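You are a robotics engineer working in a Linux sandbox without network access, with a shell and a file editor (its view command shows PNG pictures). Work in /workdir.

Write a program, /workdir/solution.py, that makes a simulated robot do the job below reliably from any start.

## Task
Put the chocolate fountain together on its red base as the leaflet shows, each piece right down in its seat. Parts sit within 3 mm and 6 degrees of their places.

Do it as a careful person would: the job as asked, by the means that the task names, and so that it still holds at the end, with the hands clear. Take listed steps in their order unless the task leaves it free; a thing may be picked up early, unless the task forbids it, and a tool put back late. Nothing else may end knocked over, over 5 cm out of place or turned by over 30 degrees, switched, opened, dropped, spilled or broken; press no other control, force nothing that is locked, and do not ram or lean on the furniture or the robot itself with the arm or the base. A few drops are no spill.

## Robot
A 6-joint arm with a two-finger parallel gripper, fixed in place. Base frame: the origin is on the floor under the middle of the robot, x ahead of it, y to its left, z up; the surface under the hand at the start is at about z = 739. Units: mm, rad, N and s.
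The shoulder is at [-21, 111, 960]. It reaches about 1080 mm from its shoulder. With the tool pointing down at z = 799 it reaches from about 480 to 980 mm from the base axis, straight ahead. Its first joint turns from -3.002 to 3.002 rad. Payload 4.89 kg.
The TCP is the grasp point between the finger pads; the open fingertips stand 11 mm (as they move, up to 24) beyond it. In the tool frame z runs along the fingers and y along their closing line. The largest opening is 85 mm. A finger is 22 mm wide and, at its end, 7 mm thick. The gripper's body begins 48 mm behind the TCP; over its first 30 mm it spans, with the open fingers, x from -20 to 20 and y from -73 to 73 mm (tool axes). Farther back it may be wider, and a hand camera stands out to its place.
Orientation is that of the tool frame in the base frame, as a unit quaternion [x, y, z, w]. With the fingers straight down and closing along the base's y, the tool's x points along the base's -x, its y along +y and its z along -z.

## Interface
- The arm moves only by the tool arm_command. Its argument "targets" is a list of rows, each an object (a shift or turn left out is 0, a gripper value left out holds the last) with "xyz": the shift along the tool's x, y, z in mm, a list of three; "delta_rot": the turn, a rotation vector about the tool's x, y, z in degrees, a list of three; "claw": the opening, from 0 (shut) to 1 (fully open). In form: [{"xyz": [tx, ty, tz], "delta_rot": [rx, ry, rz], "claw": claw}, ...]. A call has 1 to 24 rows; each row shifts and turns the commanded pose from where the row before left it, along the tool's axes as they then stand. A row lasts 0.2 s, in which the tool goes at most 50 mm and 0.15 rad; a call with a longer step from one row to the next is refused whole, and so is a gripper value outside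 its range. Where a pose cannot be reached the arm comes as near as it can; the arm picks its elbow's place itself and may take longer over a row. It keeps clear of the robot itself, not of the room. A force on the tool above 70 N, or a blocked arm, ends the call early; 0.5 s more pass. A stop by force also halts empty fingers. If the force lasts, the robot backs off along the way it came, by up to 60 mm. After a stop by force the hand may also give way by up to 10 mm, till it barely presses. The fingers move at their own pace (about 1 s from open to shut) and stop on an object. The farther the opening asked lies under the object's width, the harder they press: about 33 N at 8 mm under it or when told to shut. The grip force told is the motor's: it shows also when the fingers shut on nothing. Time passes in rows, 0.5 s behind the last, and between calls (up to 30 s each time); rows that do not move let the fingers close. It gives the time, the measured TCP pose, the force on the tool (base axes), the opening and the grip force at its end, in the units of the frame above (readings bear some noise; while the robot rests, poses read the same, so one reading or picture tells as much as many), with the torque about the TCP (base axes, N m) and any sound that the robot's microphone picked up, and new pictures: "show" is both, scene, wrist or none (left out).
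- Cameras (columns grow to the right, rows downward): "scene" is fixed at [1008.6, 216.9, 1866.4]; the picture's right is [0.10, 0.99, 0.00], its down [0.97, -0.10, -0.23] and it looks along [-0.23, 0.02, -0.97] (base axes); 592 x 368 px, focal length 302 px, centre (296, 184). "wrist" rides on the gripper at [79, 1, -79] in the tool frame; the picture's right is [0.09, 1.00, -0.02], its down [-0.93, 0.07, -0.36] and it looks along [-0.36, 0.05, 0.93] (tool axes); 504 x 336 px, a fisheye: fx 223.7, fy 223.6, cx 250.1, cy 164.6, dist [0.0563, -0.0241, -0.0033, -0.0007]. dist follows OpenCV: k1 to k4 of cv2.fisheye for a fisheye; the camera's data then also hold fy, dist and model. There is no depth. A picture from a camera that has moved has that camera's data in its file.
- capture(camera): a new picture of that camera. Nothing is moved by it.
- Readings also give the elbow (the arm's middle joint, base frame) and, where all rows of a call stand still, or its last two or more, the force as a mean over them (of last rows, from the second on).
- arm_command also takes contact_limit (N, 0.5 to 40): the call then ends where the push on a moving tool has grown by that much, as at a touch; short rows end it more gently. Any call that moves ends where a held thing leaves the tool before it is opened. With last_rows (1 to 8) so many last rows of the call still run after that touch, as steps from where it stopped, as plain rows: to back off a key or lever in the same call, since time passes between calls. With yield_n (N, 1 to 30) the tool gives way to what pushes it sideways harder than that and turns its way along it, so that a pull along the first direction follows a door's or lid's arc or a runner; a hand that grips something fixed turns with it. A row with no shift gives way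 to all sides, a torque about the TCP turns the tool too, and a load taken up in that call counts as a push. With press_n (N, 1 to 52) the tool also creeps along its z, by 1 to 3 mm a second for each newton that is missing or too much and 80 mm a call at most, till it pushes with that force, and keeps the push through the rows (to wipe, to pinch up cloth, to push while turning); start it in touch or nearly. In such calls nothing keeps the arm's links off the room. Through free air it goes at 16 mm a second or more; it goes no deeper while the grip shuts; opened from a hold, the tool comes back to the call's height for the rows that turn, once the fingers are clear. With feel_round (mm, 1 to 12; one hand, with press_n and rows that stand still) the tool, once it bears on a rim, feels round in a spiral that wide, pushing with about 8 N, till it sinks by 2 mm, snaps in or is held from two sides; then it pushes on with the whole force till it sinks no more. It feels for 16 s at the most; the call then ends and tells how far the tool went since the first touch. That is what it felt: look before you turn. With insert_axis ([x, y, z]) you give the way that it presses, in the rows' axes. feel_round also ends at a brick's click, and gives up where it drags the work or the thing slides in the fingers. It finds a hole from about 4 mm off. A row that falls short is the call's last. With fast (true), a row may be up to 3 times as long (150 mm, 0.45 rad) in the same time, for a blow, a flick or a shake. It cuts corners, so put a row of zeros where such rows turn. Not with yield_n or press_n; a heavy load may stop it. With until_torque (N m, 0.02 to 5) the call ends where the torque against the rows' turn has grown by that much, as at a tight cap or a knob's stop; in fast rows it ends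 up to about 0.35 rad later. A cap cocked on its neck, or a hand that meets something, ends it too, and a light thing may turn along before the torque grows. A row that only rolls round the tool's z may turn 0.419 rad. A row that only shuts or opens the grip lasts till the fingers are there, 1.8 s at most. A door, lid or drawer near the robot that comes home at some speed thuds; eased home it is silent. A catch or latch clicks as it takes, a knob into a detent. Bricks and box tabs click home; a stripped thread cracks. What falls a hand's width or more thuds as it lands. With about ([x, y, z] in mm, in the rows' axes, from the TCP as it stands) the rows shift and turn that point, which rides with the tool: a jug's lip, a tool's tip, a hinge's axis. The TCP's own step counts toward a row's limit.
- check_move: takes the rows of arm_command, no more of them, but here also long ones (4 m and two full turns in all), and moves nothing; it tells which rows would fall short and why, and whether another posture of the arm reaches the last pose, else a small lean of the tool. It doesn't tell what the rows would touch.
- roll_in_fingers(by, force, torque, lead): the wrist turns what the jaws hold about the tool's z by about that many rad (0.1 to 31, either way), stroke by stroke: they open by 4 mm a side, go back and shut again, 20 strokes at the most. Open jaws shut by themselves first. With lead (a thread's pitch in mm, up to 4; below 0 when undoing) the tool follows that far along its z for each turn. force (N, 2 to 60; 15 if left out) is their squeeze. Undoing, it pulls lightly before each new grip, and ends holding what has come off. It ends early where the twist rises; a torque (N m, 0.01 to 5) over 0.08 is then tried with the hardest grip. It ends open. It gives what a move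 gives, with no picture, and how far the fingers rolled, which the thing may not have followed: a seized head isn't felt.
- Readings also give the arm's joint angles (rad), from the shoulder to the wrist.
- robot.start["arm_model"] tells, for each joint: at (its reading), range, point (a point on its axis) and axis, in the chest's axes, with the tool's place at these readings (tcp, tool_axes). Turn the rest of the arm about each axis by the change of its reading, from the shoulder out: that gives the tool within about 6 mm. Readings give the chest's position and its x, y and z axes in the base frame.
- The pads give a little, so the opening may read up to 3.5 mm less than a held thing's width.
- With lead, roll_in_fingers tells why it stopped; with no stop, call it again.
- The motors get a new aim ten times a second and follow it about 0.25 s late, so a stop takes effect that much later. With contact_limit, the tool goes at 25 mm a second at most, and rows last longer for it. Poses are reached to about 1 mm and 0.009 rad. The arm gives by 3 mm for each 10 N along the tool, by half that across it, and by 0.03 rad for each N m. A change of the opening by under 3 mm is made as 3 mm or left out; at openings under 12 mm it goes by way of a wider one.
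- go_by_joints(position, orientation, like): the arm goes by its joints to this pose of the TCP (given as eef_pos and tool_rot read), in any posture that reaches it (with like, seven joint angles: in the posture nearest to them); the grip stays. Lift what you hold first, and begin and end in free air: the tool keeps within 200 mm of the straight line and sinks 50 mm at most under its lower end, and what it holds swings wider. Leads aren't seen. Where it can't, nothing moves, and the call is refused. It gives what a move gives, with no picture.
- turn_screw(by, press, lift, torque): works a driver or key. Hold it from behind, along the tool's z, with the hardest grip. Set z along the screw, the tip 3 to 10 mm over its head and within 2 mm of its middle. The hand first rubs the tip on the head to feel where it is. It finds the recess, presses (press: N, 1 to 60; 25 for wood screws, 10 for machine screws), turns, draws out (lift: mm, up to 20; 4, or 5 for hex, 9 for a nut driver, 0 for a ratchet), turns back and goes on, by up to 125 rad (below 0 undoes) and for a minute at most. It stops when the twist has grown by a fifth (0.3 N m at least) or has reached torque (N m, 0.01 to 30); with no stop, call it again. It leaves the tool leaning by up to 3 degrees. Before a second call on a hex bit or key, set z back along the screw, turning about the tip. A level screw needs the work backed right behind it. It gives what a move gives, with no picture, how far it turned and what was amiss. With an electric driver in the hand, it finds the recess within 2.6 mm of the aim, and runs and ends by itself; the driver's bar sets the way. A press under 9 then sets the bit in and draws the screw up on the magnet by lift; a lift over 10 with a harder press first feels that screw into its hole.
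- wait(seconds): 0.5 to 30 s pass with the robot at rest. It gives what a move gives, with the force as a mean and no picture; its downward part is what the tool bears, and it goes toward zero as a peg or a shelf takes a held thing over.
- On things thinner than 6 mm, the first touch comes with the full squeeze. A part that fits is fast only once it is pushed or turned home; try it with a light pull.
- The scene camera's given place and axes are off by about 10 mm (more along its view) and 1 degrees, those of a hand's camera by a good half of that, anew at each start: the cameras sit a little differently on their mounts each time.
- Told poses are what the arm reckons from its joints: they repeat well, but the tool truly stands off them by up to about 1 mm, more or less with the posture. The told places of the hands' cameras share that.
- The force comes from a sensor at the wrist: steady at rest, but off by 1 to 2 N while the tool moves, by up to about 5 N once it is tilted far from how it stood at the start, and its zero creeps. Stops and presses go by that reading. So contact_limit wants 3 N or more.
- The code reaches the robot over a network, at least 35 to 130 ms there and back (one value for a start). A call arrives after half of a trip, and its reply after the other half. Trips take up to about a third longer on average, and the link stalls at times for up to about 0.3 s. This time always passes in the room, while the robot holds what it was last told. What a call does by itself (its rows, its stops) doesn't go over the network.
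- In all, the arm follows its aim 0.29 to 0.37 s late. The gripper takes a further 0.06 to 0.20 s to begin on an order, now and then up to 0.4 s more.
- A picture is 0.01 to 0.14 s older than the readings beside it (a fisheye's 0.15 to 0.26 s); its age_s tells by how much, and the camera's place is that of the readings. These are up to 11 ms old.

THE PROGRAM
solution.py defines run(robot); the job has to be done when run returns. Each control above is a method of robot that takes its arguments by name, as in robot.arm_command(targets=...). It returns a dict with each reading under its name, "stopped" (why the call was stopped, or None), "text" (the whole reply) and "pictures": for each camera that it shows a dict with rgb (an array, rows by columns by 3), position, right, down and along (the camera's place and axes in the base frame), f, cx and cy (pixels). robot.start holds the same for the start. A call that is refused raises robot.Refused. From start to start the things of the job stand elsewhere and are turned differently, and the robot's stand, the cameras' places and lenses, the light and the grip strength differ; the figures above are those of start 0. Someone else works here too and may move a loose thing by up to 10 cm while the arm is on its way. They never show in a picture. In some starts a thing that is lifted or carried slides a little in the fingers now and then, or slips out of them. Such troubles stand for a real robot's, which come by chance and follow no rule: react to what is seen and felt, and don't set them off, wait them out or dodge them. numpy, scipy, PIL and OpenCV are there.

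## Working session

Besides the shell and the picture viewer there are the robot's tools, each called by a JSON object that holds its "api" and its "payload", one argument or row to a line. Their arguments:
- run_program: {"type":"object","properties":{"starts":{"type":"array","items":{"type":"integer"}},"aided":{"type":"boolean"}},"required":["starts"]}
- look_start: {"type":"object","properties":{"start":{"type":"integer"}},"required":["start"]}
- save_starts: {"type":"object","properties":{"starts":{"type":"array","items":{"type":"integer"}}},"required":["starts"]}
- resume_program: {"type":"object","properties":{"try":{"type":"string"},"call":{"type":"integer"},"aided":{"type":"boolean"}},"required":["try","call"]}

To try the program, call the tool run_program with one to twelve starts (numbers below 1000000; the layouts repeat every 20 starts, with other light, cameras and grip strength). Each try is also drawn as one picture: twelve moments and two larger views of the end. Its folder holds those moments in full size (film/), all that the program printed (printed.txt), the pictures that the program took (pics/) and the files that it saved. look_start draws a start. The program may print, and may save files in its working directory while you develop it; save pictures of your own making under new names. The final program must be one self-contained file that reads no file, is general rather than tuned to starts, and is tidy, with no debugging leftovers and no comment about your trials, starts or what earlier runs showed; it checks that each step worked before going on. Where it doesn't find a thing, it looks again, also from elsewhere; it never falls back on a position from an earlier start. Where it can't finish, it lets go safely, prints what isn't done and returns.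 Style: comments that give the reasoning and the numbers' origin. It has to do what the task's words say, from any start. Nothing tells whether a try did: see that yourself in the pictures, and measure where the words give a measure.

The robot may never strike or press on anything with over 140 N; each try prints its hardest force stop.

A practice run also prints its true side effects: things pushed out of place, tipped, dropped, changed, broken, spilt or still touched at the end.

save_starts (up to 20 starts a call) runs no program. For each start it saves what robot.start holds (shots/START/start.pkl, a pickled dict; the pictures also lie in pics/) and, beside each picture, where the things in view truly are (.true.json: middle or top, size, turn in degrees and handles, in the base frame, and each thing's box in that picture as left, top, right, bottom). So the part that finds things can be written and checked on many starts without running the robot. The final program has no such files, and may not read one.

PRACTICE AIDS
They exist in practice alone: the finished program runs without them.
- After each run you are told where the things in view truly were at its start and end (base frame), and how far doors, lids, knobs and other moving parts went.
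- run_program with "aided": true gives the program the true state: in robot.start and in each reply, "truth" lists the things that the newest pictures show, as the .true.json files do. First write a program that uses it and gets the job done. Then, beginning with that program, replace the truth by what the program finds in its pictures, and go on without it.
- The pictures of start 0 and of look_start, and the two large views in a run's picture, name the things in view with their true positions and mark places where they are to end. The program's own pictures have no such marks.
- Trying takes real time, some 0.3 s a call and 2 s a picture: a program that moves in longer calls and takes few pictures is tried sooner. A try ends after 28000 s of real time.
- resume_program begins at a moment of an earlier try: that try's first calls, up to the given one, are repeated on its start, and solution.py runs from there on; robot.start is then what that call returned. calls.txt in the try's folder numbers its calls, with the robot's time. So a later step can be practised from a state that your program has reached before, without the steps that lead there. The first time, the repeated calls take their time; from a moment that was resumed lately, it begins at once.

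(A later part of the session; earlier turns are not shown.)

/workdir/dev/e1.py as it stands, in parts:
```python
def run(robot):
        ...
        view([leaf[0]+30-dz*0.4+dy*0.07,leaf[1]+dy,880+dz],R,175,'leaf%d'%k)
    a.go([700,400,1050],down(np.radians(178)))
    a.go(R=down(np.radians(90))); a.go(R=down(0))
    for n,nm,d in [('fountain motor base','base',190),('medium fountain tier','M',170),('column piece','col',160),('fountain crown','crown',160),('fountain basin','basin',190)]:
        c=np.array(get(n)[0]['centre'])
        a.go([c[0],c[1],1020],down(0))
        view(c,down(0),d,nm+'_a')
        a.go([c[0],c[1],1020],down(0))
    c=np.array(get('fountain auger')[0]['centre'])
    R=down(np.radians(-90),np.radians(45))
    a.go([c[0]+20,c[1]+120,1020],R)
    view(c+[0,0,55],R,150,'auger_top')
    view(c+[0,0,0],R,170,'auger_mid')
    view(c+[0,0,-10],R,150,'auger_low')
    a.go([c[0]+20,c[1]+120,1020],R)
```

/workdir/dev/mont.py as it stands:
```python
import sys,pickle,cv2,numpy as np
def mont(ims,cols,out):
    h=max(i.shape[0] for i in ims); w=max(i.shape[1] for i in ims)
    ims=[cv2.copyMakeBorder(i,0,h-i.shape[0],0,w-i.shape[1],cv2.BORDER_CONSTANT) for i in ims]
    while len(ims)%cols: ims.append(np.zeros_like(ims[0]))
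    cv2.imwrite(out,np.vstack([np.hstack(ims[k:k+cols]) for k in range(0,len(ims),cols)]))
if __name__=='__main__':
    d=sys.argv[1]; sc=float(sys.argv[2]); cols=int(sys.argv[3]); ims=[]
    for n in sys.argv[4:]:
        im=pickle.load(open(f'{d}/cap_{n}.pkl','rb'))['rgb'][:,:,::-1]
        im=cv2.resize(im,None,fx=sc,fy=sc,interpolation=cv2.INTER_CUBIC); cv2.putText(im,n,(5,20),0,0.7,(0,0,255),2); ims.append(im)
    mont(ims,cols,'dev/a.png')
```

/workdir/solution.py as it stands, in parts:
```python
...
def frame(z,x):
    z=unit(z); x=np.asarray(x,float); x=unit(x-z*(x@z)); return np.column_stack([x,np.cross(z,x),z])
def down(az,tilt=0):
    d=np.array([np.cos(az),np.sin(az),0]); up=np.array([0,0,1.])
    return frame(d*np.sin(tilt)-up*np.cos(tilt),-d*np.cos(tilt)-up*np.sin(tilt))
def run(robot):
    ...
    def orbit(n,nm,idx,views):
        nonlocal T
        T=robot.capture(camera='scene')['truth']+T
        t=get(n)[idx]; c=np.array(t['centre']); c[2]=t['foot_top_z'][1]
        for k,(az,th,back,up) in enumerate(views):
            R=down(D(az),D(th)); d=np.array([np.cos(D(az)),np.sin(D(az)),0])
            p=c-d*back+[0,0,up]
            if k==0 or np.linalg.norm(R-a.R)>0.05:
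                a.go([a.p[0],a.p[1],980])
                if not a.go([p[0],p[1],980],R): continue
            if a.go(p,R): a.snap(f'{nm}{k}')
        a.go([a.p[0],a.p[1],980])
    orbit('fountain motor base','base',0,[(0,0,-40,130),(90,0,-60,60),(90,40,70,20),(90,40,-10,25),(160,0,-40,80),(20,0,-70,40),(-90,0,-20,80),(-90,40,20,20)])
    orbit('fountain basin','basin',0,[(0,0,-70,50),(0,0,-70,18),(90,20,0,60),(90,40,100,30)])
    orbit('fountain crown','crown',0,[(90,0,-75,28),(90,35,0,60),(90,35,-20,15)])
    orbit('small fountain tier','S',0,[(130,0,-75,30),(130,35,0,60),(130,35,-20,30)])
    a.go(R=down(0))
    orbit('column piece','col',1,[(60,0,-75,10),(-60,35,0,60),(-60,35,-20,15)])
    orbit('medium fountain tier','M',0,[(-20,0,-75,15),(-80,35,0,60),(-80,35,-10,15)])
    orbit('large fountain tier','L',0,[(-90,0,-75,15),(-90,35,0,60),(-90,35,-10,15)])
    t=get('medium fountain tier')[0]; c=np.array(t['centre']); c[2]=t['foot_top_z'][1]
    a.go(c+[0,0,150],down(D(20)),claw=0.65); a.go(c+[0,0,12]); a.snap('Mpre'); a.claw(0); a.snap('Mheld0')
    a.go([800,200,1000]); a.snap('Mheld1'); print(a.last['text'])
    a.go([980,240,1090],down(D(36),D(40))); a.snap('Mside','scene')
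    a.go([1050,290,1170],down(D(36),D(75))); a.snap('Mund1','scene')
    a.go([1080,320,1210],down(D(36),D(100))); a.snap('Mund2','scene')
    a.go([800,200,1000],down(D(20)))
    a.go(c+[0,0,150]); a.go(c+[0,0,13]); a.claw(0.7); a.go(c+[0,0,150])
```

View /workdir/dev/a.png

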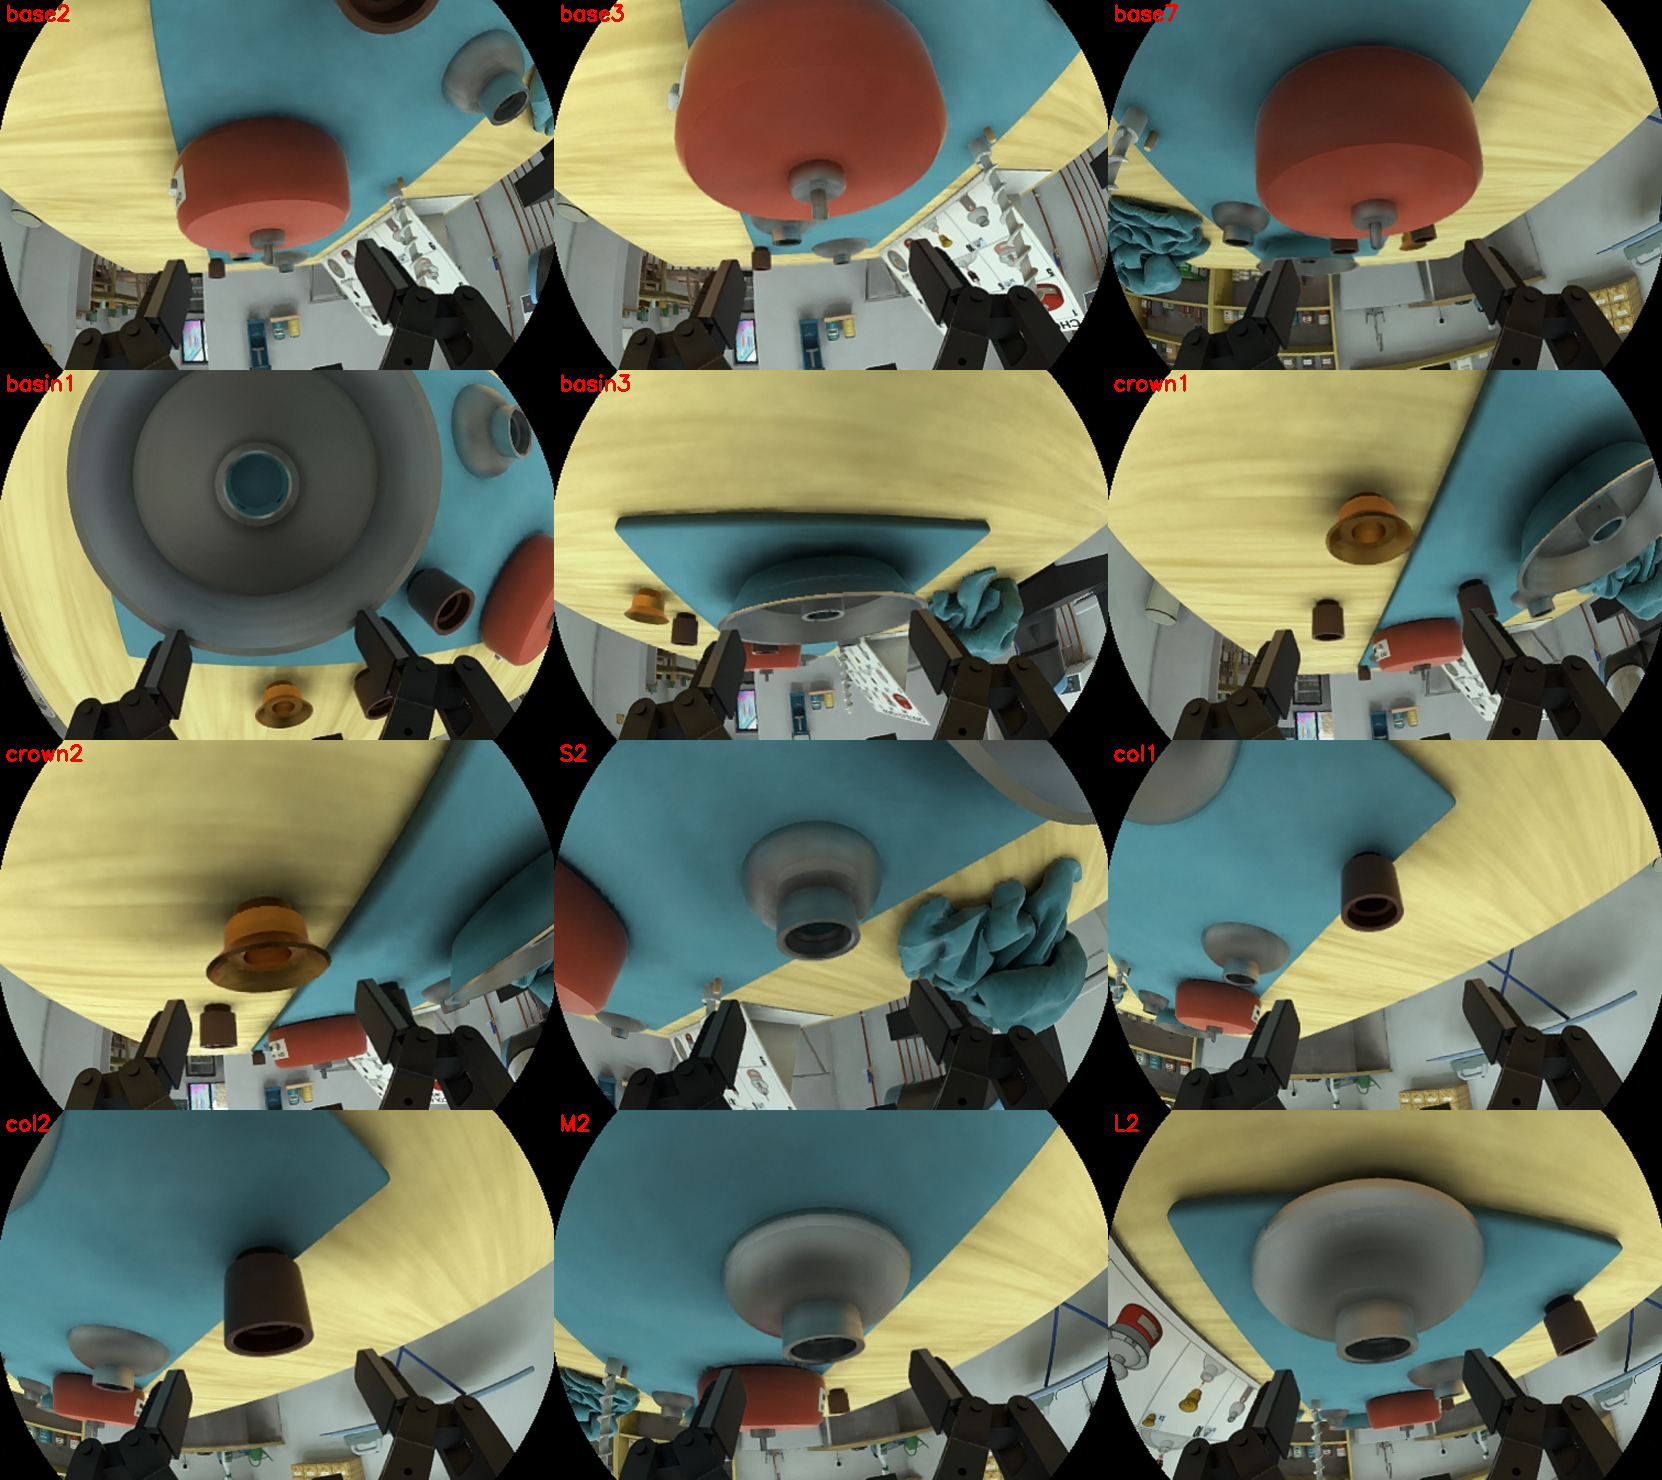

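```bash
cd /workdir; cat > dev/cal0.py <<'EOF'
import pickle,glob,cv2,numpy as np,sys,itertools
from scipy.spatial.transform import Rotation as Rot
from scipy.optimize import least_squares
def rays(d,uv,k=(0,0,0)):
    x=(uv[:,0]-d['cx']-k[1])/(d['f']*(1+k[0])); y=(uv[:,1]-d['cy']-k[2])/(d['fy']*(1+k[0]))
    rd=np.hypot(x,y); t=rd.copy(); K=d['dist']
    for _ in range(8):
        t2=t*t; t-= (t*(1+t2*(K[0]+t2*(K[1]+t2*(K[2]+t2*K[3]))))-rd)/(1+t2*(3*K[0]+t2*(5*K[1]+t2*(7*K[2]+9*t2*K[3]))))
    s=np.sin(t)/np.maximum(rd,1e-9)
    return np.column_stack([x*s,y*s,np.cos(t)])
def pose(d,x):
    A=np.array([d['right'],d['down'],d['along']]).T
    U,_,V=np.linalg.svd(A); A=U@V
    return d['position']+A@x[3:6], A@Rot.from_rotvec(x[:3]/1000).as_matrix()
def calibrate(ds,intr=False,verbose=True):
    sift=cv2.SIFT_create(contrastThreshold=0.015,enable_precise_upscale=True)
    F=[]
    for d in ds:
        g=cv2.cvtColor(d['rgb'],cv2.COLOR_RGB2GRAY)
        yy,xx=np.mgrid[:g.shape[0],:g.shape[1]]
        m=((np.hypot(xx-d['cx'],yy-d['cy'])<240)).astype(np.uint8)
        k,de=sift.detectAndCompute(g,m); F.append((np.array([q.pt for q in k]),de))
    bf=cv2.BFMatcher(); M=[]
    def epi(x,i,j,u,v):
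        k=x[6:9]*[0.001,1,1] if len(x)>6 else (0,0,0)
        ci,Ai=pose(ds[i],x); cj,Aj=pose(ds[j],x)
        a=rays(ds[i],u,k)@Ai.T; b=rays(ds[j],v,k)@Aj.T; t=(cj-ci)/np.linalg.norm(cj-ci)
        na=np.cross(t,a); nb=np.cross(t,b)
        return (na*b).sum(1)/np.sqrt((na*na).sum(1)+(nb*nb).sum(1))*ds[i]['f']
    for i,j in itertools.combinations(range(len(ds)),2):
        if np.linalg.norm(ds[i]['position']-ds[j]['position'])<40: continue
        ms=[m for m,n in bf.knnMatch(F[i][1],F[j][1],k=2) if m.distance<0.7*n.distance]
        if len(ms)<5: continue
        u=F[i][0][[m.queryIdx for m in ms]]; v=F[j][0][[m.trainIdx for m in ms]]
        ok=(np.abs(epi(np.zeros(6),i,j,u,v))<10)&(np.linalg.norm(u-v,axis=1)>3)
        if ok.sum()>=5: M.append((i,j,u[ok],v[ok]))
    x=np.zeros(9 if intr else 6)
    f=lambda x:np.concatenate([epi(x,*m) for m in M])
    for s in (2,0.5):
        r=least_squares(f,x,loss='cauchy',f_scale=s); x=r.x
    e=f(x)
    if verbose: print(len(M),len(e),'med',np.median(np.abs(e)).round(3),'inl',(np.abs(e)<1).mean().round(2),'x',x.round(2),'sd',(0.4*np.sqrt(np.diag(np.linalg.inv(r.jac.T@r.jac)))).round(2))
    return x
if __name__=='__main__':
    ds=[pickle.load(open(f,'rb')) for f in sorted(glob.glob(sys.argv[1]+'/cap_*.pkl'))]
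    ds=[d for d in ds if 'dist' in d]
    np.set_printoptions(suppress=True,linewidth=200)
    x=calibrate(ds); calibrate(ds,True); calibrate(ds[::2]); calibrate(ds[1::2])
    np.save(sys.argv[1]+'/cal.npy',x)
EOF
time python3 dev/cal0.py runs/006_start13; python3 dev/cal0.py runs/004_start1
```

```text
83 1053 med 0.458 inl 0.61 x [-2.9  11.37 13.85  5.55  1.36 -4.65] sd [0.75 0.74 0.64 0.26 0.46 0.81]
83 1053 med 0.474 inl 0.62 x [-1.46  3.74 15.02  4.99  0.67 -4.82 -0.15 -2.   -0.75] sd [1.91 3.89 0.88 0.32 0.57 0.88 1.   0.94 0.5 ]
12 153 med 0.463 inl 0.65 x [-2.46 11.77 13.83  5.26  1.84 -5.69] sd [1.11 1.57 1.79 0.58 1.31 2.42]
23 206 med 0.671 inl 0.57 x [-14.54   7.29  17.14   7.03  -2.15  -6.18] sd [1.18 1.67 1.17 0.55 0.74 1.31]
30 1414 med 0.242 inl 0.82 x [-9.04 -8.74  0.09  1.17 23.01 -7.81] sd [ 0.66  0.63  0.23  4.82 51.39 23.76]
30 1414 med 0.218 inl 0.82 x [ -7.64 -13.81   0.16   5.31 -35.08  18.82   0.51  -1.59  -0.54] sd [ 1.54  2.05  0.23  4.96 53.13 24.56  0.44  0.54  0.38]
8 316 med 0.257 inl 0.81 x [-10.3   -9.23   0.35  -3.3   64.92 -27.56] sd [ 1.23  1.23  0.46  7.33 79.43 36.82]
5 257 med 0.198 inl 0.84 x [   -7.54   -12.69     0.31   444.33 -4699.57  2177.27] sd [   2.22    2.18    0.7   214.25 2286.78 1058.27]
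real	0m20.085s
user	0m24.833s
sys	0m0.672s
```

```bash
cd /workdir; cat > dev/prof.py <<'EOF'
import sys; sys.path.insert(0,'dev')
from cal0 import *
from mont import mont
run='runs/006_start13'; x=np.load(run+'/cal.npy')
def proj(d,X):
    c,A=pose(d,x); v=(X-c)@A; r=np.hypot(v[...,0],v[...,1]); t=np.arctan2(r,v[...,2]); K=d['dist']; t2=t*t
    s=t*(1+t2*(K[0]+t2*(K[1]+t2*(K[2]+t2*K[3]))))/r
    return d['cx']+d['f']*v[...,0]*s,d['cy']+d['fy']*v[...,1]*s
ims=[]
for n,c,z0,W,H in [('base7',(736,-35,753.4),45,30,45),('crown2',(799,-317,742),-8,30,45),('col2',(850,304,753.4),-8,30,56),('S2',(576,-149,753.4),-8,42,56),('M2',(779,155,753.4),-8,55,56),('base2',(736,-35,753.4),-10,82,100)]:
    d=pickle.load(open(f'{run}/cap_{n}.pkl','rb')); c=np.array(c,float)
    v=c-pose(d,x)[0]; s=np.cross(v,[0,0,1]); s/=np.linalg.norm(s)
    k=270/W
    zz,rr=np.meshgrid(z0+H-np.arange(int(H*k))/k,np.arange(540)/k-W,indexing='ij')
    u,w=proj(d,c+rr[...,None]*s+zz[...,None]*[0,0,1])
    im=cv2.remap(d['rgb'][:,:,::-1],u.astype('f4'),w.astype('f4'),cv2.INTER_CUBIC)
    im=(255*(im/255.)**0.6).astype(np.uint8)
    st=5 if W<50 else 10
    for r in range(-80,81,st):
        for z in range(0,100,st):
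            cv2.circle(im,(int((r+W)*k),int((z0+H-z)*k)),2 if r==0 else 1,(0,255,0),-1)
            if r==0 and z%10==0: cv2.putText(im,str(z),(2,int((z0+H-z)*k)+4),0,0.4,(0,0,255),1)
    ims.append(im)
mont(ims,3,'dev/a.png')
EOF
python3 dev/prof.py
```

```text
(no output)
```

View /workdir/dev/a.png

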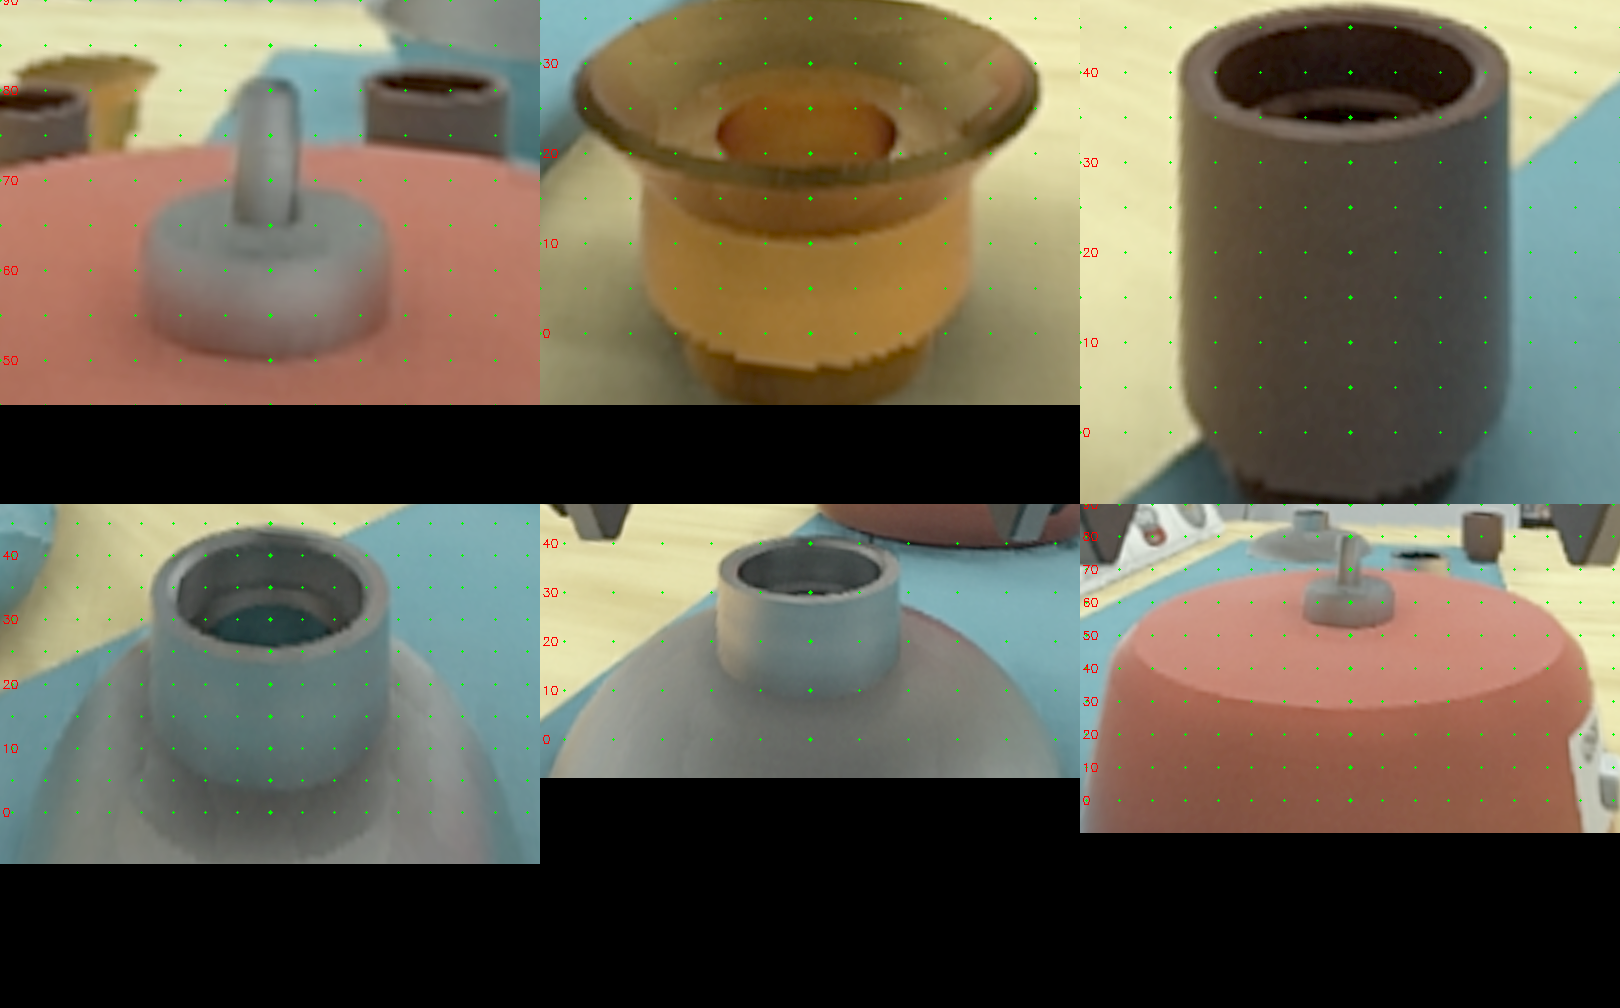

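```bash
cd /workdir; mkdir -p src
cat > src/a_base.py <<'EOF'
import itertools

import cv2
import numpy as np
from scipy import ndimage
from scipy.spatial.transform import Rotation

UP = np.array([0.0, 0.0, 1.0])
rad = np.radians


def unit(v):
    v = np.asarray(v, float)
    return v / np.maximum(np.linalg.norm(v, axis=-1, keepdims=True), 1e-12)


def turn(rotvec):
    return Rotation.from_rotvec(rotvec).as_matrix()


def heading(azimuth):
    return np.array([np.cos(azimuth), np.sin(azimuth), 0.0])


def angle_between(a, b):
    return np.arctan2(np.linalg.norm(np.cross(a, b)), a @ b)


def swing(a, b):
    """The shortest turn that takes direction a to direction b."""
    return turn(unit(np.cross(a, b)) * angle_between(a, b))


EOF
cat > src/c_vision.py <<'EOF'
class Shape:
    """A solid of revolution.  The profile (radius, height) runs anticlockwise round the
    section; a third entry marks a corner that shows as a circle in a picture."""

    def __init__(self, profile):
        self.corners = np.array([p[:2] for p in profile], float)
        self.circles = [i for i, p in enumerate(profile) if len(p) > 2]
        self.radius, self.height = self.corners.max(axis=0)

    def outline(self, eye, spacing):
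        """Points and tangents of the circles, and of the limbs as seen from eye."""
        points, tangents, tags = [], [], []
        for i in self.circles:
            r, z = self.corners[i]
            a = np.linspace(0, 2 * np.pi, int(np.clip(2 * np.pi * r / spacing, 8, 120)), False)
            points.append(np.column_stack([r * np.cos(a), r * np.sin(a), np.full(len(a), z)]))
            tangents.append(np.column_stack([-np.sin(a), np.cos(a), 0 * a]))
            tags += [(i, 0)] * len(a)
        for i, ((r0, z0), (r1, z1)) in enumerate(zip(self.corners, np.roll(self.corners, -1, axis=0))):
            if z1 - z0 < 1:
                continue
            # A sight line grazes a cone where the cone's normal is square to it.
            cosine = (r0 + (eye[2] - z0) * (r1 - r0) / (z1 - z0)) / max(np.hypot(*eye[:2]), 1e-6)
            if abs(cosine) > 0.98:
                continue
            n = int(np.hypot(r1 - r0, z1 - z0) / spacing) + 1
            t = (np.arange(n) + 0.5) / n
            for side in (-1, 1):
                out = heading(np.arctan2(eye[1], eye[0]) + side * np.arccos(cosine))
                along = out * (r1 - r0) + UP * (z1 - z0)
                points.append(out * r0 + UP * z0 + t[:, None] * along)
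                tangents.append(np.tile(unit(along), (n, 1)))
                tags += [(i, q) for q in t]
        self.tags = np.array(tags)
        return np.vstack(points), np.vstack(tangents)

    def hides(self, eye, points):
        """Which of the points lie behind this solid."""
        way = unit(eye - points)
        a, b = self.corners, np.roll(self.corners, -1, axis=0)
        dr, dz = (b - a).T
        dz = np.where(np.abs(dz) < 0.01, 0.01, dz)
        # Along a sight line the radius of each cone is r + k t; meet it with the line's own.
        r = a[:, 0] + (points[:, 2:] - a[:, 1]) * dr / dz
        k = way[:, 2:] * dr / dz
        qa = (way[:, :2] ** 2).sum(1)[:, None] - k * k
        qb = (way[:, :2] * points[:, :2]).sum(1)[:, None] - r * k
        qc = (points[:, :2] ** 2).sum(1)[:, None] - r * r
        hidden = np.zeros(len(points), bool)
        with np.errstate(invalid="ignore", divide="ignore"):
            root = np.sqrt(qb * qb - qa * qc)
            for t in ((-qb + root) / qa, (-qb - root) / qa):
                share = (points[:, 2:] + t * way[:, 2:] - a[:, 1]) / dz
                hidden |= ((t > 0.7) & (t < np.linalg.norm(eye - points, axis=1)[:, None]) & (share >= 0) & (share <= 1)).any(1)
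        return hidden


class Part:
    """A piece: the middle of its foot and its axes (z from foot to top), in the base frame."""

    def __init__(self, kind, foot, axis=UP):
        self.kind, self.shape = kind, SHAPES[kind]
        self.foot = np.array(foot, float)
        self.axes = swing(UP, unit(axis))

    @property
    def axis(self):
        return self.axes[:, 2]


class Rig:
    def __init__(self):
        self.mount = np.zeros(6)
        self.scale = 1.0


class View:
    """A picture of the wrist camera, with the hand's state when it was taken."""

    def __init__(self, picture, tcp, tool, opening, rig):
        self.data, self.tcp, self.tool, self.opening, self.rig = picture, tcp, tool, opening, rig
        self.rgb = picture["rgb"].astype(np.float32)
        u, _, v = np.linalg.svd(np.column_stack([picture[k] for k in ("right", "down", "along")]))
        self.told_axes = u @ v
        self.shift = np.zeros(3)

    @property
    def eye(self):
        return self.data["position"] + self.told_axes @ self.rig.mount[3:] + self.shift

    @property
    def axes(self):
        return self.told_axes @ turn(self.rig.mount[:3])

    def project(self, points):
        d = self.data
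        v = (points - self.eye) @ self.axes
        r = np.maximum(np.hypot(v[..., 0], v[..., 1]), 1e-9)
        t = np.minimum(np.arctan2(r, v[..., 2]), 1.4)
        k = t * np.polyval([*d["dist"][::-1], 1], t * t) / r
        return np.stack([d["cx"] + d["f"] * k * v[..., 0], d["cy"] + d["fy"] * k * v[..., 1]], -1)

    def inside(self, pixels, margin=4):
        h, w = self.rgb.shape[:2]
        d = self.data
        x, y = pixels[..., 0], pixels[..., 1]
        return ((x > margin) & (x < w - 1 - margin) & (y > margin) & (y < h - 1 - margin)
                & (np.hypot(x - d["cx"], y - d["cy"]) < 1.08 * d["f"] - margin))

    def behind_fingers(self, points):
        eye = (self.eye - self.tcp) @ self.tool
        way = (points - self.eye) @ self.tool
        half, tip = self.opening / 2, finger_reach(self.opening)
        hidden = np.zeros(points.shape[:-1], bool)
        for side in (-1, 1):
            for box in (((-13, half - 1.5, tip - 42), (13, half + 15, tip + 2)),
                        ((-22, min(half - 6, 14), -80), (22, 75, tip - 35))):
                t = (np.array(box) * (1, side, 1) - eye) / (way[..., None, :] + 1e-12)
                enter, leave = t.min(-2).max(-1), t.max(-2).min(-1)
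                hidden |= (enter < leave) & (enter < 1) & (leave > 0)
        return hidden

    def sample(self, pixels, image=None):
        image = self.rgb if image is None else image
        p = pixels.astype(np.float32)
        return cv2.remap(image, p[..., 0], p[..., 1], cv2.INTER_LINEAR, borderMode=cv2.BORDER_REPLICATE)

    def outline(self, part, others=(), step=2.5):
        """The part's visible edge points, with their pixels and their normals in the picture."""
        s, eye = self.rig.scale, self.eye
        local = (eye - part.foot) @ part.axes / s
        spacing = step * np.linalg.norm(local - UP * part.shape.height / 2) / self.data["f"]
        points, tangents = part.shape.outline(local, spacing)
        keep = ~part.shape.hides(local, points)
        points, tangents = part.foot + s * points @ part.axes.T, tangents @ part.axes.T
        pixels = self.project(points)
        keep &= self.inside(pixels) & ~self.behind_fingers(points)
        for other in others:
            if other is not part and keep.any():
                keep &= ~other.shape.hides((eye - other.foot) @ other.axes / s, (points - other.foot) @ other.axes / s)
        along = unit(self.project(points + 0.1 * tangents) - pixels)
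        self.tags = part.shape.tags[keep]
        return points[keep], pixels[keep], (along[:, ::-1] * (1, -1))[keep]

    def edge_offsets(self, pixels, normals, reach):
        """How far along each normal the best colour edge lies, and how much it counts (0 to 1)."""
        steps = np.arange(-reach - 1.5, reach + 1.6, 0.5)
        line = pixels[:, None] + steps[:, None] * normals[:, None]
        side = (normals[:, ::-1] * (1, -1))[:, None]
        colours = sum(self.sample(line + k * side) for k in (-1, 0, 1)) / 3
        colours = ndimage.gaussian_filter1d(colours, 1.0, axis=1, mode="nearest")
        slope = np.linalg.norm(colours[:, 2:] - colours[:, :-2], axis=2)
        left, mid, right = slope[:, :-2], slope[:, 1:-1], slope[:, 2:]
        at = steps[2:-2] + 0.25 * (right - left) / np.maximum(2 * mid - left - right, 1e-6)
        trust = np.where((mid > left) & (mid >= right), mid ** 2 / (mid ** 2 + 8.0 ** 2), 0)
        best = np.argmax(trust * np.exp(-(steps[2:-2] / reach) ** 2), axis=1)
        rows = np.arange(len(best))
        trust = trust[rows, best]
        return np.where(trust > 0, at[rows, best], 0), trust


def finger_reach(opening):
    return np.interp(opening, (0, 36, 60, 85), (24, 23, 19.5, 11))
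EOF
cat > dev/shapes0.py <<'EOF'
E=1
def tier(R):
    return [(11,2,E),(R,0,E),(R-3,5),(18.2+(R-18.2)*0.7,11.5),(18.2+(R-18.2)*0.35,17),(18.2,20,E),(18.2,36,E),(14.7,36,E),(14.7,28,E),(11,28,E)]
PROF={
'base':[(0,0),(74,0,E),(75,8),(69,52),(65,58,E),(13.8,58,E),(13.8,66,E),(3.5,66),(3.5,79),(2.8,80,E),(0,80)],
'basin':[(14.7,0,E),(70,0,E),(89,36,E),(85,37,E),(68,3,E),(18.2,3,E),(18.2,24,E),(14.7,24,E)],
'column':[(11,0,E),(13.8,0,E),(13.8,8),(18.2,8,E),(18.2,41,E),(14.7,41,E),(14.7,33,E),(11,33,E)],
'crown':[(10,0,E),(13.8,0,E),(13.8,8),(18.2,8,E),(18.2,19,E),(25,29,E),(23,30),(16,22),(10,22,E)],
'L':tier(60),'M':tier(48.5),'S':tier(36.5),
'auger':[(0,0),(9,0,E),(9,18,E),(4,18),(4,164,E),(0,164)],
}
EOF
cat > dev/fitshape.py <<'EOF'
import sys,pickle,glob,json; sys.path.insert(0,'dev')
exec(open('src/a_base.py').read()); exec(open('src/c_vision.py').read()); exec(open('dev/shapes0.py').read())
from mont import mont
np.set_printoptions(suppress=True,linewidth=200,precision=2)
SHAPES={k:Shape(v) for k,v in PROF.items()}
short={'fountain motor base':'base','fountain basin':'basin','fountain auger':'auger','column piece':'column','large fountain tier':'L','medium fountain tier':'M','small fountain tier':'S','fountain crown':'crown'}
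run='runs/006_start13'
rig=Rig(); rig.mount=np.load(run+'/cal.npy')*[.001,.001,.001,1,1,1]
views={}
for f in sorted(glob.glob(run+'/cap_*.pkl')):
    d=pickle.load(open(f,'rb'))
    if 'dist' in d and 'held' not in f: views[f.split('cap_')[1][:-4]]=View(d,np.array(d['eef']),Rotation.from_quat(d['rot']).as_matrix(),d['width'],rig)
parts=[Part(short[t['name']],[*t['centre'][:2],t['foot_top_z'][0]]) for t in json.load(open('shots/13/pics/000_scene.true.json'))['things'] if t['name'] in short and t['centre'][0]!=803]
true=[p.foot.copy() for p in parts]
off={}; n=6
for i,p in enumerate(parts): off[i]=n; n+=3
for k,s in SHAPES.items(): off[k]=n; n+=2*len(s.corners)
for k in views: off['v'+k]=n; n+=3
c0={k:s.corners.copy() for k,s in SHAPES.items()}
for it,reach in enumerate([4,4,3,3,3,3,2,2,2,2,1.5,1.5,1.5]):
    H=np.zeros((n,n)); g=np.zeros(n); allr=[]
    for vn,v in views.items():
        for i,p in enumerate(parts):
            if np.linalg.norm(p.foot-v.eye)>330: continue
            X,px,nr=v.outline(p,parts); tags=v.tags
            if len(X)<10: continue
            e,w=v.edge_offsets(px,nr,reach); w=w/(1+(e/(reach/3))**2); allr.append(e[w>0.1])
            G=np.column_stack([((v.project(X+0.01*d)-px)*nr).sum(1)/0.01 for d in np.eye(3)])
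            J=np.zeros((len(X),n))
            J[:,:3]=-np.cross(X-v.eye,G)@v.axes; J[:,3:6]=-G@v.told_axes; J[:,off[i]:off[i]+3]=G; J[:,off['v'+vn]:off['v'+vn]+3]=-G
            ro=(X-p.foot)*[1,1,0]; gr=(G*unit(ro)).sum(1); m=len(p.shape.corners); r=np.arange(len(X)); ti=tags[:,0].astype(int)
            for idx,wt in ((ti,1-tags[:,1]),((ti+1)%m,tags[:,1])):
                J[r,off[p.kind]+2*idx]+=wt*gr; J[r,off[p.kind]+2*idx+1]+=wt*G[:,2]
            H+=J.T@(J*w[:,None]); g+=J.T@(w*e)
    def prior(i,val,sd): H[i,i]+=1/sd**2; g[i]+=val/sd**2
    for i,p in enumerate(parts):
        prior(off[i]+2,true[i][2]+0.3-p.foot[2],0.01)
        for k in range(2): prior(off[i]+k,true[i][k]-p.foot[k],0.5)
    for k,s in SHAPES.items():
        for j,val in enumerate((c0[k]-s.corners).ravel()): prior(off[k]+j,val,0.01 if it<2 else (2 if j%2==0 or j//2 in s.circles else 0.2))
    for vn,v in views.items():
        for k in range(3): prior(off['v'+vn]+k,-v.shift[k],0.2)
    dx=np.linalg.solve(H,g); rig.mount+=dx[:6]
    for i,p in enumerate(parts): p.foot+=dx[off[i]:off[i]+3]
    for k,s in SHAPES.items(): s.corners+=dx[off[k]:off[k]+2*len(s.corners)].reshape(-1,2)
    for vn,v in views.items(): v.shift+=dx[off['v'+vn]:off['v'+vn]+3]
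print(np.median(np.abs(np.concatenate(allr))),rig.mount*[1000,1000,1000,1,1,1])
for p,t in zip(parts,true): print(p.kind,p.foot-t)
for k,s in SHAPES.items(): print(k,' '.join('(%.2f,%.2f)%s'%(*c,'E' if i in s.circles else '') for i,c in enumerate(s.corners)))
print(' '.join(f'{vn}{v.shift}' for vn,v in views.items()))
ims=[]
for vn,pi in [('base3',0),('basin2',1),('crown2',8),('col2',5),('S2',7),('L2',4)]:
    v=views[vn]; X,px,nr=v.outline(parts[pi],parts); lo=np.maximum(px.min(0)-8,0).astype(int); hi=(px.max(0)+8).astype(int); S=520/(hi-lo).max()
    im=cv2.resize(v.data['rgb'][lo[1]:hi[1],lo[0]:hi[0],::-1],None,fx=S,fy=S,interpolation=cv2.INTER_CUBIC); im=(255*(im/255.)**0.6).astype(np.uint8)
    for q in px: cv2.circle(im,tuple(np.round((q-lo+0.5)*S-0.5).astype(int)),1,(0,255,0),-1)
    ims.append(im)
mont(ims,3,'dev/a.png')
EOF
time python3 dev/fitshape.py
```

```text
0.17304249107837677 [-4.02 12.42 14.62  4.91  0.76 -4.36]
base [-0.09  0.27  0.3 ]
basin [-0.42  0.45  0.3 ]
auger [-0.03 -0.57  0.3 ]
column [-0.31  0.16  0.3 ]
L [ 0.3  -0.25  0.3 ]
column [ 0.24 -0.24  0.3 ]
M [-0.41  0.1   0.3 ]
S [0.1 0.2 0.3]
crown [0.03 0.36 0.3 ]
base (0.00,0.00) (71.49,-3.27)E (74.36,8.07) (67.17,51.96) (65.45,54.49)E (12.86,55.34)E (12.57,65.38)E (3.60,66.00) (3.80,78.99) (2.43,80.53)E (0.00,80.00)
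basin (15.40,-0.32)E (70.53,3.06)E (89.88,37.93)E (84.72,36.97)E (69.51,5.57)E (19.09,2.51)E (19.15,26.11)E (14.40,25.25)E
column (11.00,0.00)E (13.58,0.38)E (14.23,8.00) (17.94,8.86)E (18.13,40.96)E (14.31,40.14)E (14.56,31.22)E (9.51,33.40)E
crown (10.26,-0.10)E (13.60,0.11)E (13.68,8.00) (17.95,8.60)E (17.88,19.96)E (25.19,28.51)E (22.36,29.99) (16.00,22.00) (10.17,21.11)E
L (10.68,2.87)E (60.36,0.15)E (58.16,5.02) (50.41,11.54) (32.83,17.00) (18.18,19.94)E (18.21,35.70)E (14.44,34.74)E (16.19,25.20)E (10.21,26.00)E
M (10.87,-0.11)E (48.69,-0.03)E (46.63,5.01) (41.80,11.55) (32.24,17.06) (18.37,19.86)E (18.21,35.63)E (14.46,34.66)E (16.25,24.94)E (10.32,25.82)E
S (10.63,2.41)E (36.83,0.05)E (35.53,5.01) (32.73,11.52) (27.24,17.03) (18.26,19.80)E (18.20,35.64)E (14.44,34.72)E (15.88,25.00)E (10.14,28.62)E
auger (0.00,0.00) (8.99,0.10)E (9.01,16.83)E (4.41,18.00) (4.57,164.00)E (0.00,164.00)
L0[-0.05  0.   -0.01] L1[0.06 0.02 0.17] L2[-0.09  0.01 -0.07] M0[-0.1  -0.08 -0.16] M1[-0.15  0.06  0.07] M2[-0.15 -0.    0.02] Mpre[ 0.06 -0.09  0.07] S0[ 0.13  0.02 -0.03] S1[ 0.05 -0.05 -0.01] S2[-0.18 -0.12  0.04] base0[ 0.39  0.13 -0.03] base1[-0.11  0.04 -0.04] base2[ 0.11 -0.03 -0.1 ] base3[0.1  0.1  0.01] base4[-0.04 -0.02  0.08] base5[-0.05 -0.02  0.19] base6[ 0.21 -0.    0.05] base7[-0.01  0.02 -0.08] basin0[-0.02 -0.09  0.18] basin1[-0.01  0.12  0.17] basin2[-0.1  -0.    0.01] basin3[-0.12  0.06  0.18] col1[ 0.04  0.11 -0.02] col2[ 0.04 -0.14  0.02] crown0[-0.01 -0.14 -0.3 ] crown1[ 0.14  0.1  -0.14] crown2[-0.05 -0.1  -0.3 ]
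real	0m5.161s
user	0m9.804s
sys	0m0.180s
```

View /workdir/dev/a.png

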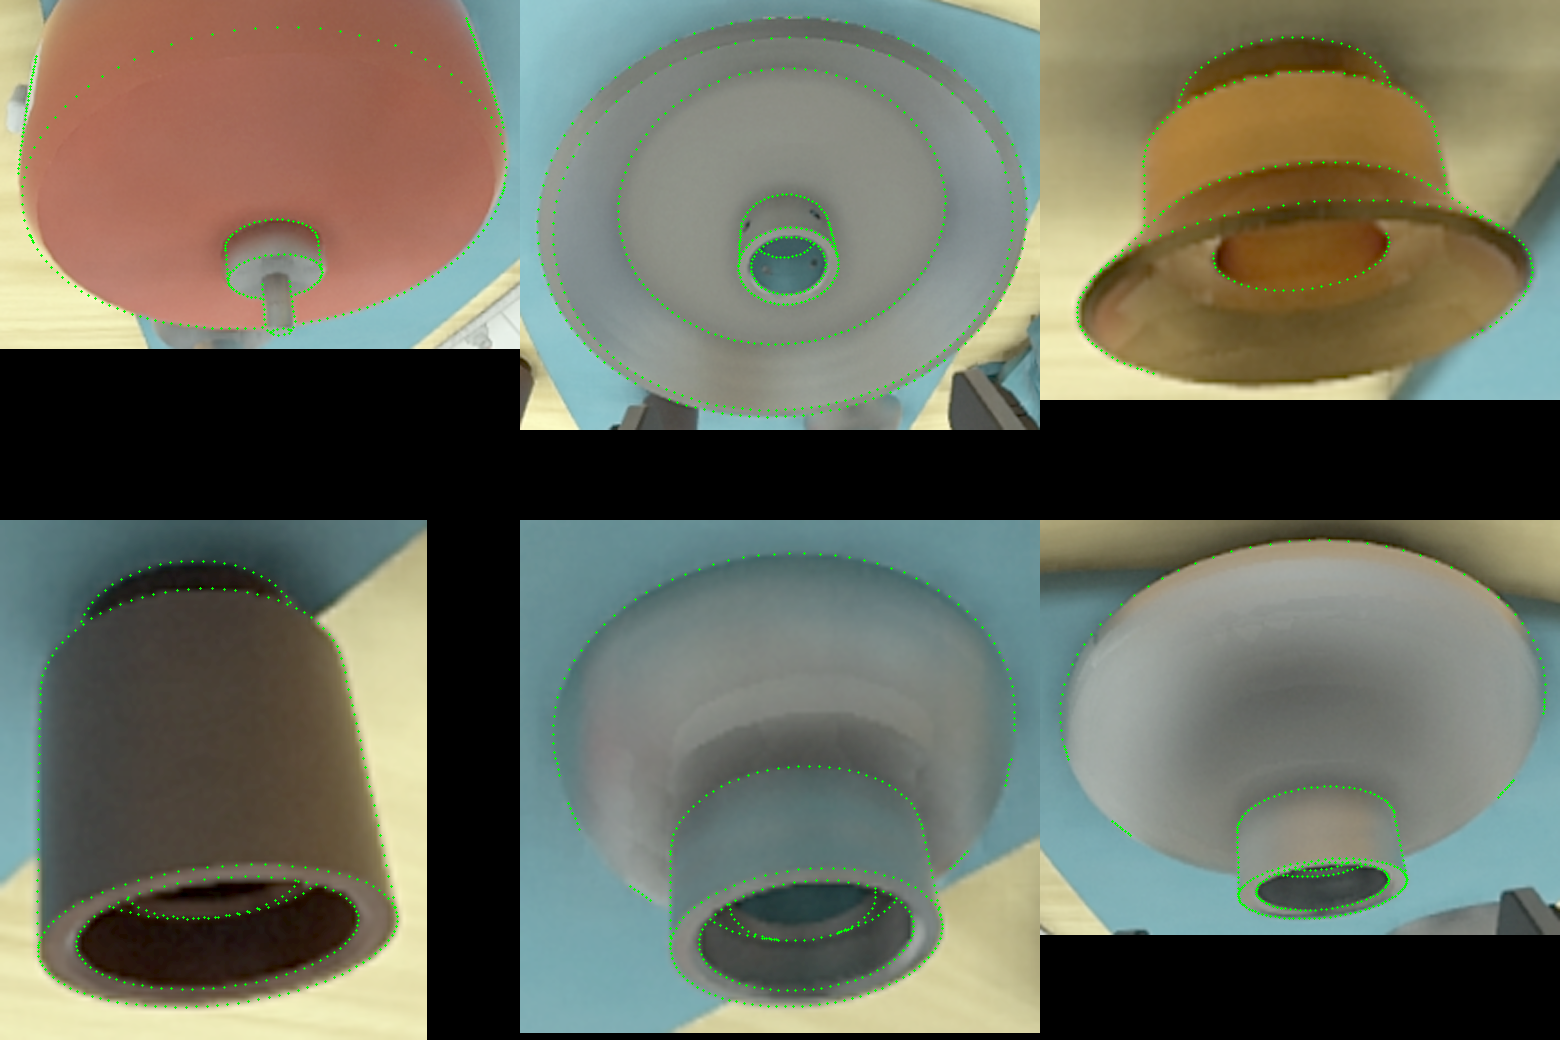

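```bash
cd /workdir; cat > dev/shapes0.py <<'EOF'
E=1
def tier(R):
    return [(10.2,2,E),(R,0,E),(R-2,5),(18.2+(R-18.2)*0.77,11.5),(18.2+(R-18.2)*0.45,17),(18.2,19.9,E),(18.2,35.6,E),(15.3,35.6),(14.4,34.7,E),(14.4,26.5,E),(10.2,26.5,E)]
PROF={
'base':[(0,0),(74,0,E),(75,4),(67.5,48),(65.5,53),(61,55.5,E),(12.8,55.5,E),(12.6,65.4,E),(3.6,65.4),(3.6,79),(2.6,80.4,E),(0,80.4)],
'basin':[(14.4,0,E),(70,0,E),(89,34,E),(85,37.4,E),(69,4,E),(19.1,4,E),(19.1,26.1,E),(15.3,26.1),(14.4,25.2,E)],
'column':[(10.2,0,E),(13.6,0.2,E),(13.8,8.8),(18.1,8.8,E),(18.1,41,E),(15.3,41),(14.4,40.1,E),(14.4,32,E),(10.2,32,E)],
'crown':[(10.2,0,E),(13.6,0.1,E),(13.7,8.6),(17.95,8.6,E),(17.9,20,E),(25.2,28.5,E),(23,29.8,E),(16,21.1),(10.2,21.1,E)],
'L':tier(60.3),'M':tier(48.7),'S':tier(36.8),
'auger':[(0,0),(9,0,E),(9,17,E),(4.4,17),(4.4,164,E),(0,164)],
}
EOF
sed -i 's/^print(. ..join(f.{vn}.*$//' dev/fitshape.py; sed -i "s/\[('base3',0).*('L2',4)\]/[('base2',0),('basin3',1),('basin1',1)]/" dev/fitshape.py; python3 dev/fitshape.py
```

```text
0.15875263512134552 [-4.02 12.55 14.64  4.87  0.66 -4.39]
base [-0.05  0.28  0.3 ]
basin [-0.41  0.38  0.3 ]
auger [-0.14 -0.54  0.3 ]
column [-0.28  0.13  0.3 ]
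L [ 0.25 -0.19  0.3 ]
column [ 0.22 -0.18  0.3 ]
M [-0.43  0.12  0.3 ]
S [0.11 0.17 0.3 ]
crown [0.05 0.32 0.3 ]
base (0.00,0.00) (74.85,0.93)E (74.96,4.01) (68.01,48.03) (65.15,52.97) (62.19,56.04)E (12.87,55.33)E (12.58,65.33)E (3.63,65.40) (3.90,78.98) (2.49,80.55)E (0.00,80.40)
basin (14.80,0.19)E (70.78,3.24)E (86.15,34.30)E (84.71,36.96)E (69.49,5.56)E (19.13,2.61)E (19.14,26.12)E (15.30,26.10) (14.44,25.02)E
column (10.20,0.00)E (13.62,0.36)E (14.28,8.80) (17.94,8.82)E (18.13,40.89)E (15.30,41.00) (14.40,39.90)E (14.57,31.14)E (10.13,31.19)E
crown (10.27,-0.17)E (13.61,0.02)E (13.57,8.60) (17.96,8.52)E (17.90,19.90)E (25.21,28.44)E (23.37,29.41)E (16.00,21.10) (10.16,21.03)E
L (10.68,2.91)E (60.37,0.09)E (58.19,5.00) (50.60,11.50) (37.14,17.00) (18.19,19.93)E (18.21,35.69)E (15.30,35.60) (14.49,34.55)E (16.42,23.99)E (10.34,25.25)E
M (10.86,0.03)E (48.74,-0.14)E (46.56,5.00) (41.75,11.52) (32.39,17.01) (18.39,19.74)E (18.22,35.49)E (15.30,35.60) (14.54,34.34)E (16.29,24.63)E (10.34,25.60)E
S (10.63,2.44)E (36.83,0.02)E (35.58,5.01) (32.64,11.50) (27.36,17.01) (18.25,19.77)E (18.20,35.62)E (15.30,35.60) (14.52,34.49)E (15.84,25.08)E (10.37,25.72)E
auger (0.00,0.00) (9.03,0.00)E (9.07,16.73)E (4.42,17.00) (4.57,164.00)E (0.00,164.00)
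```

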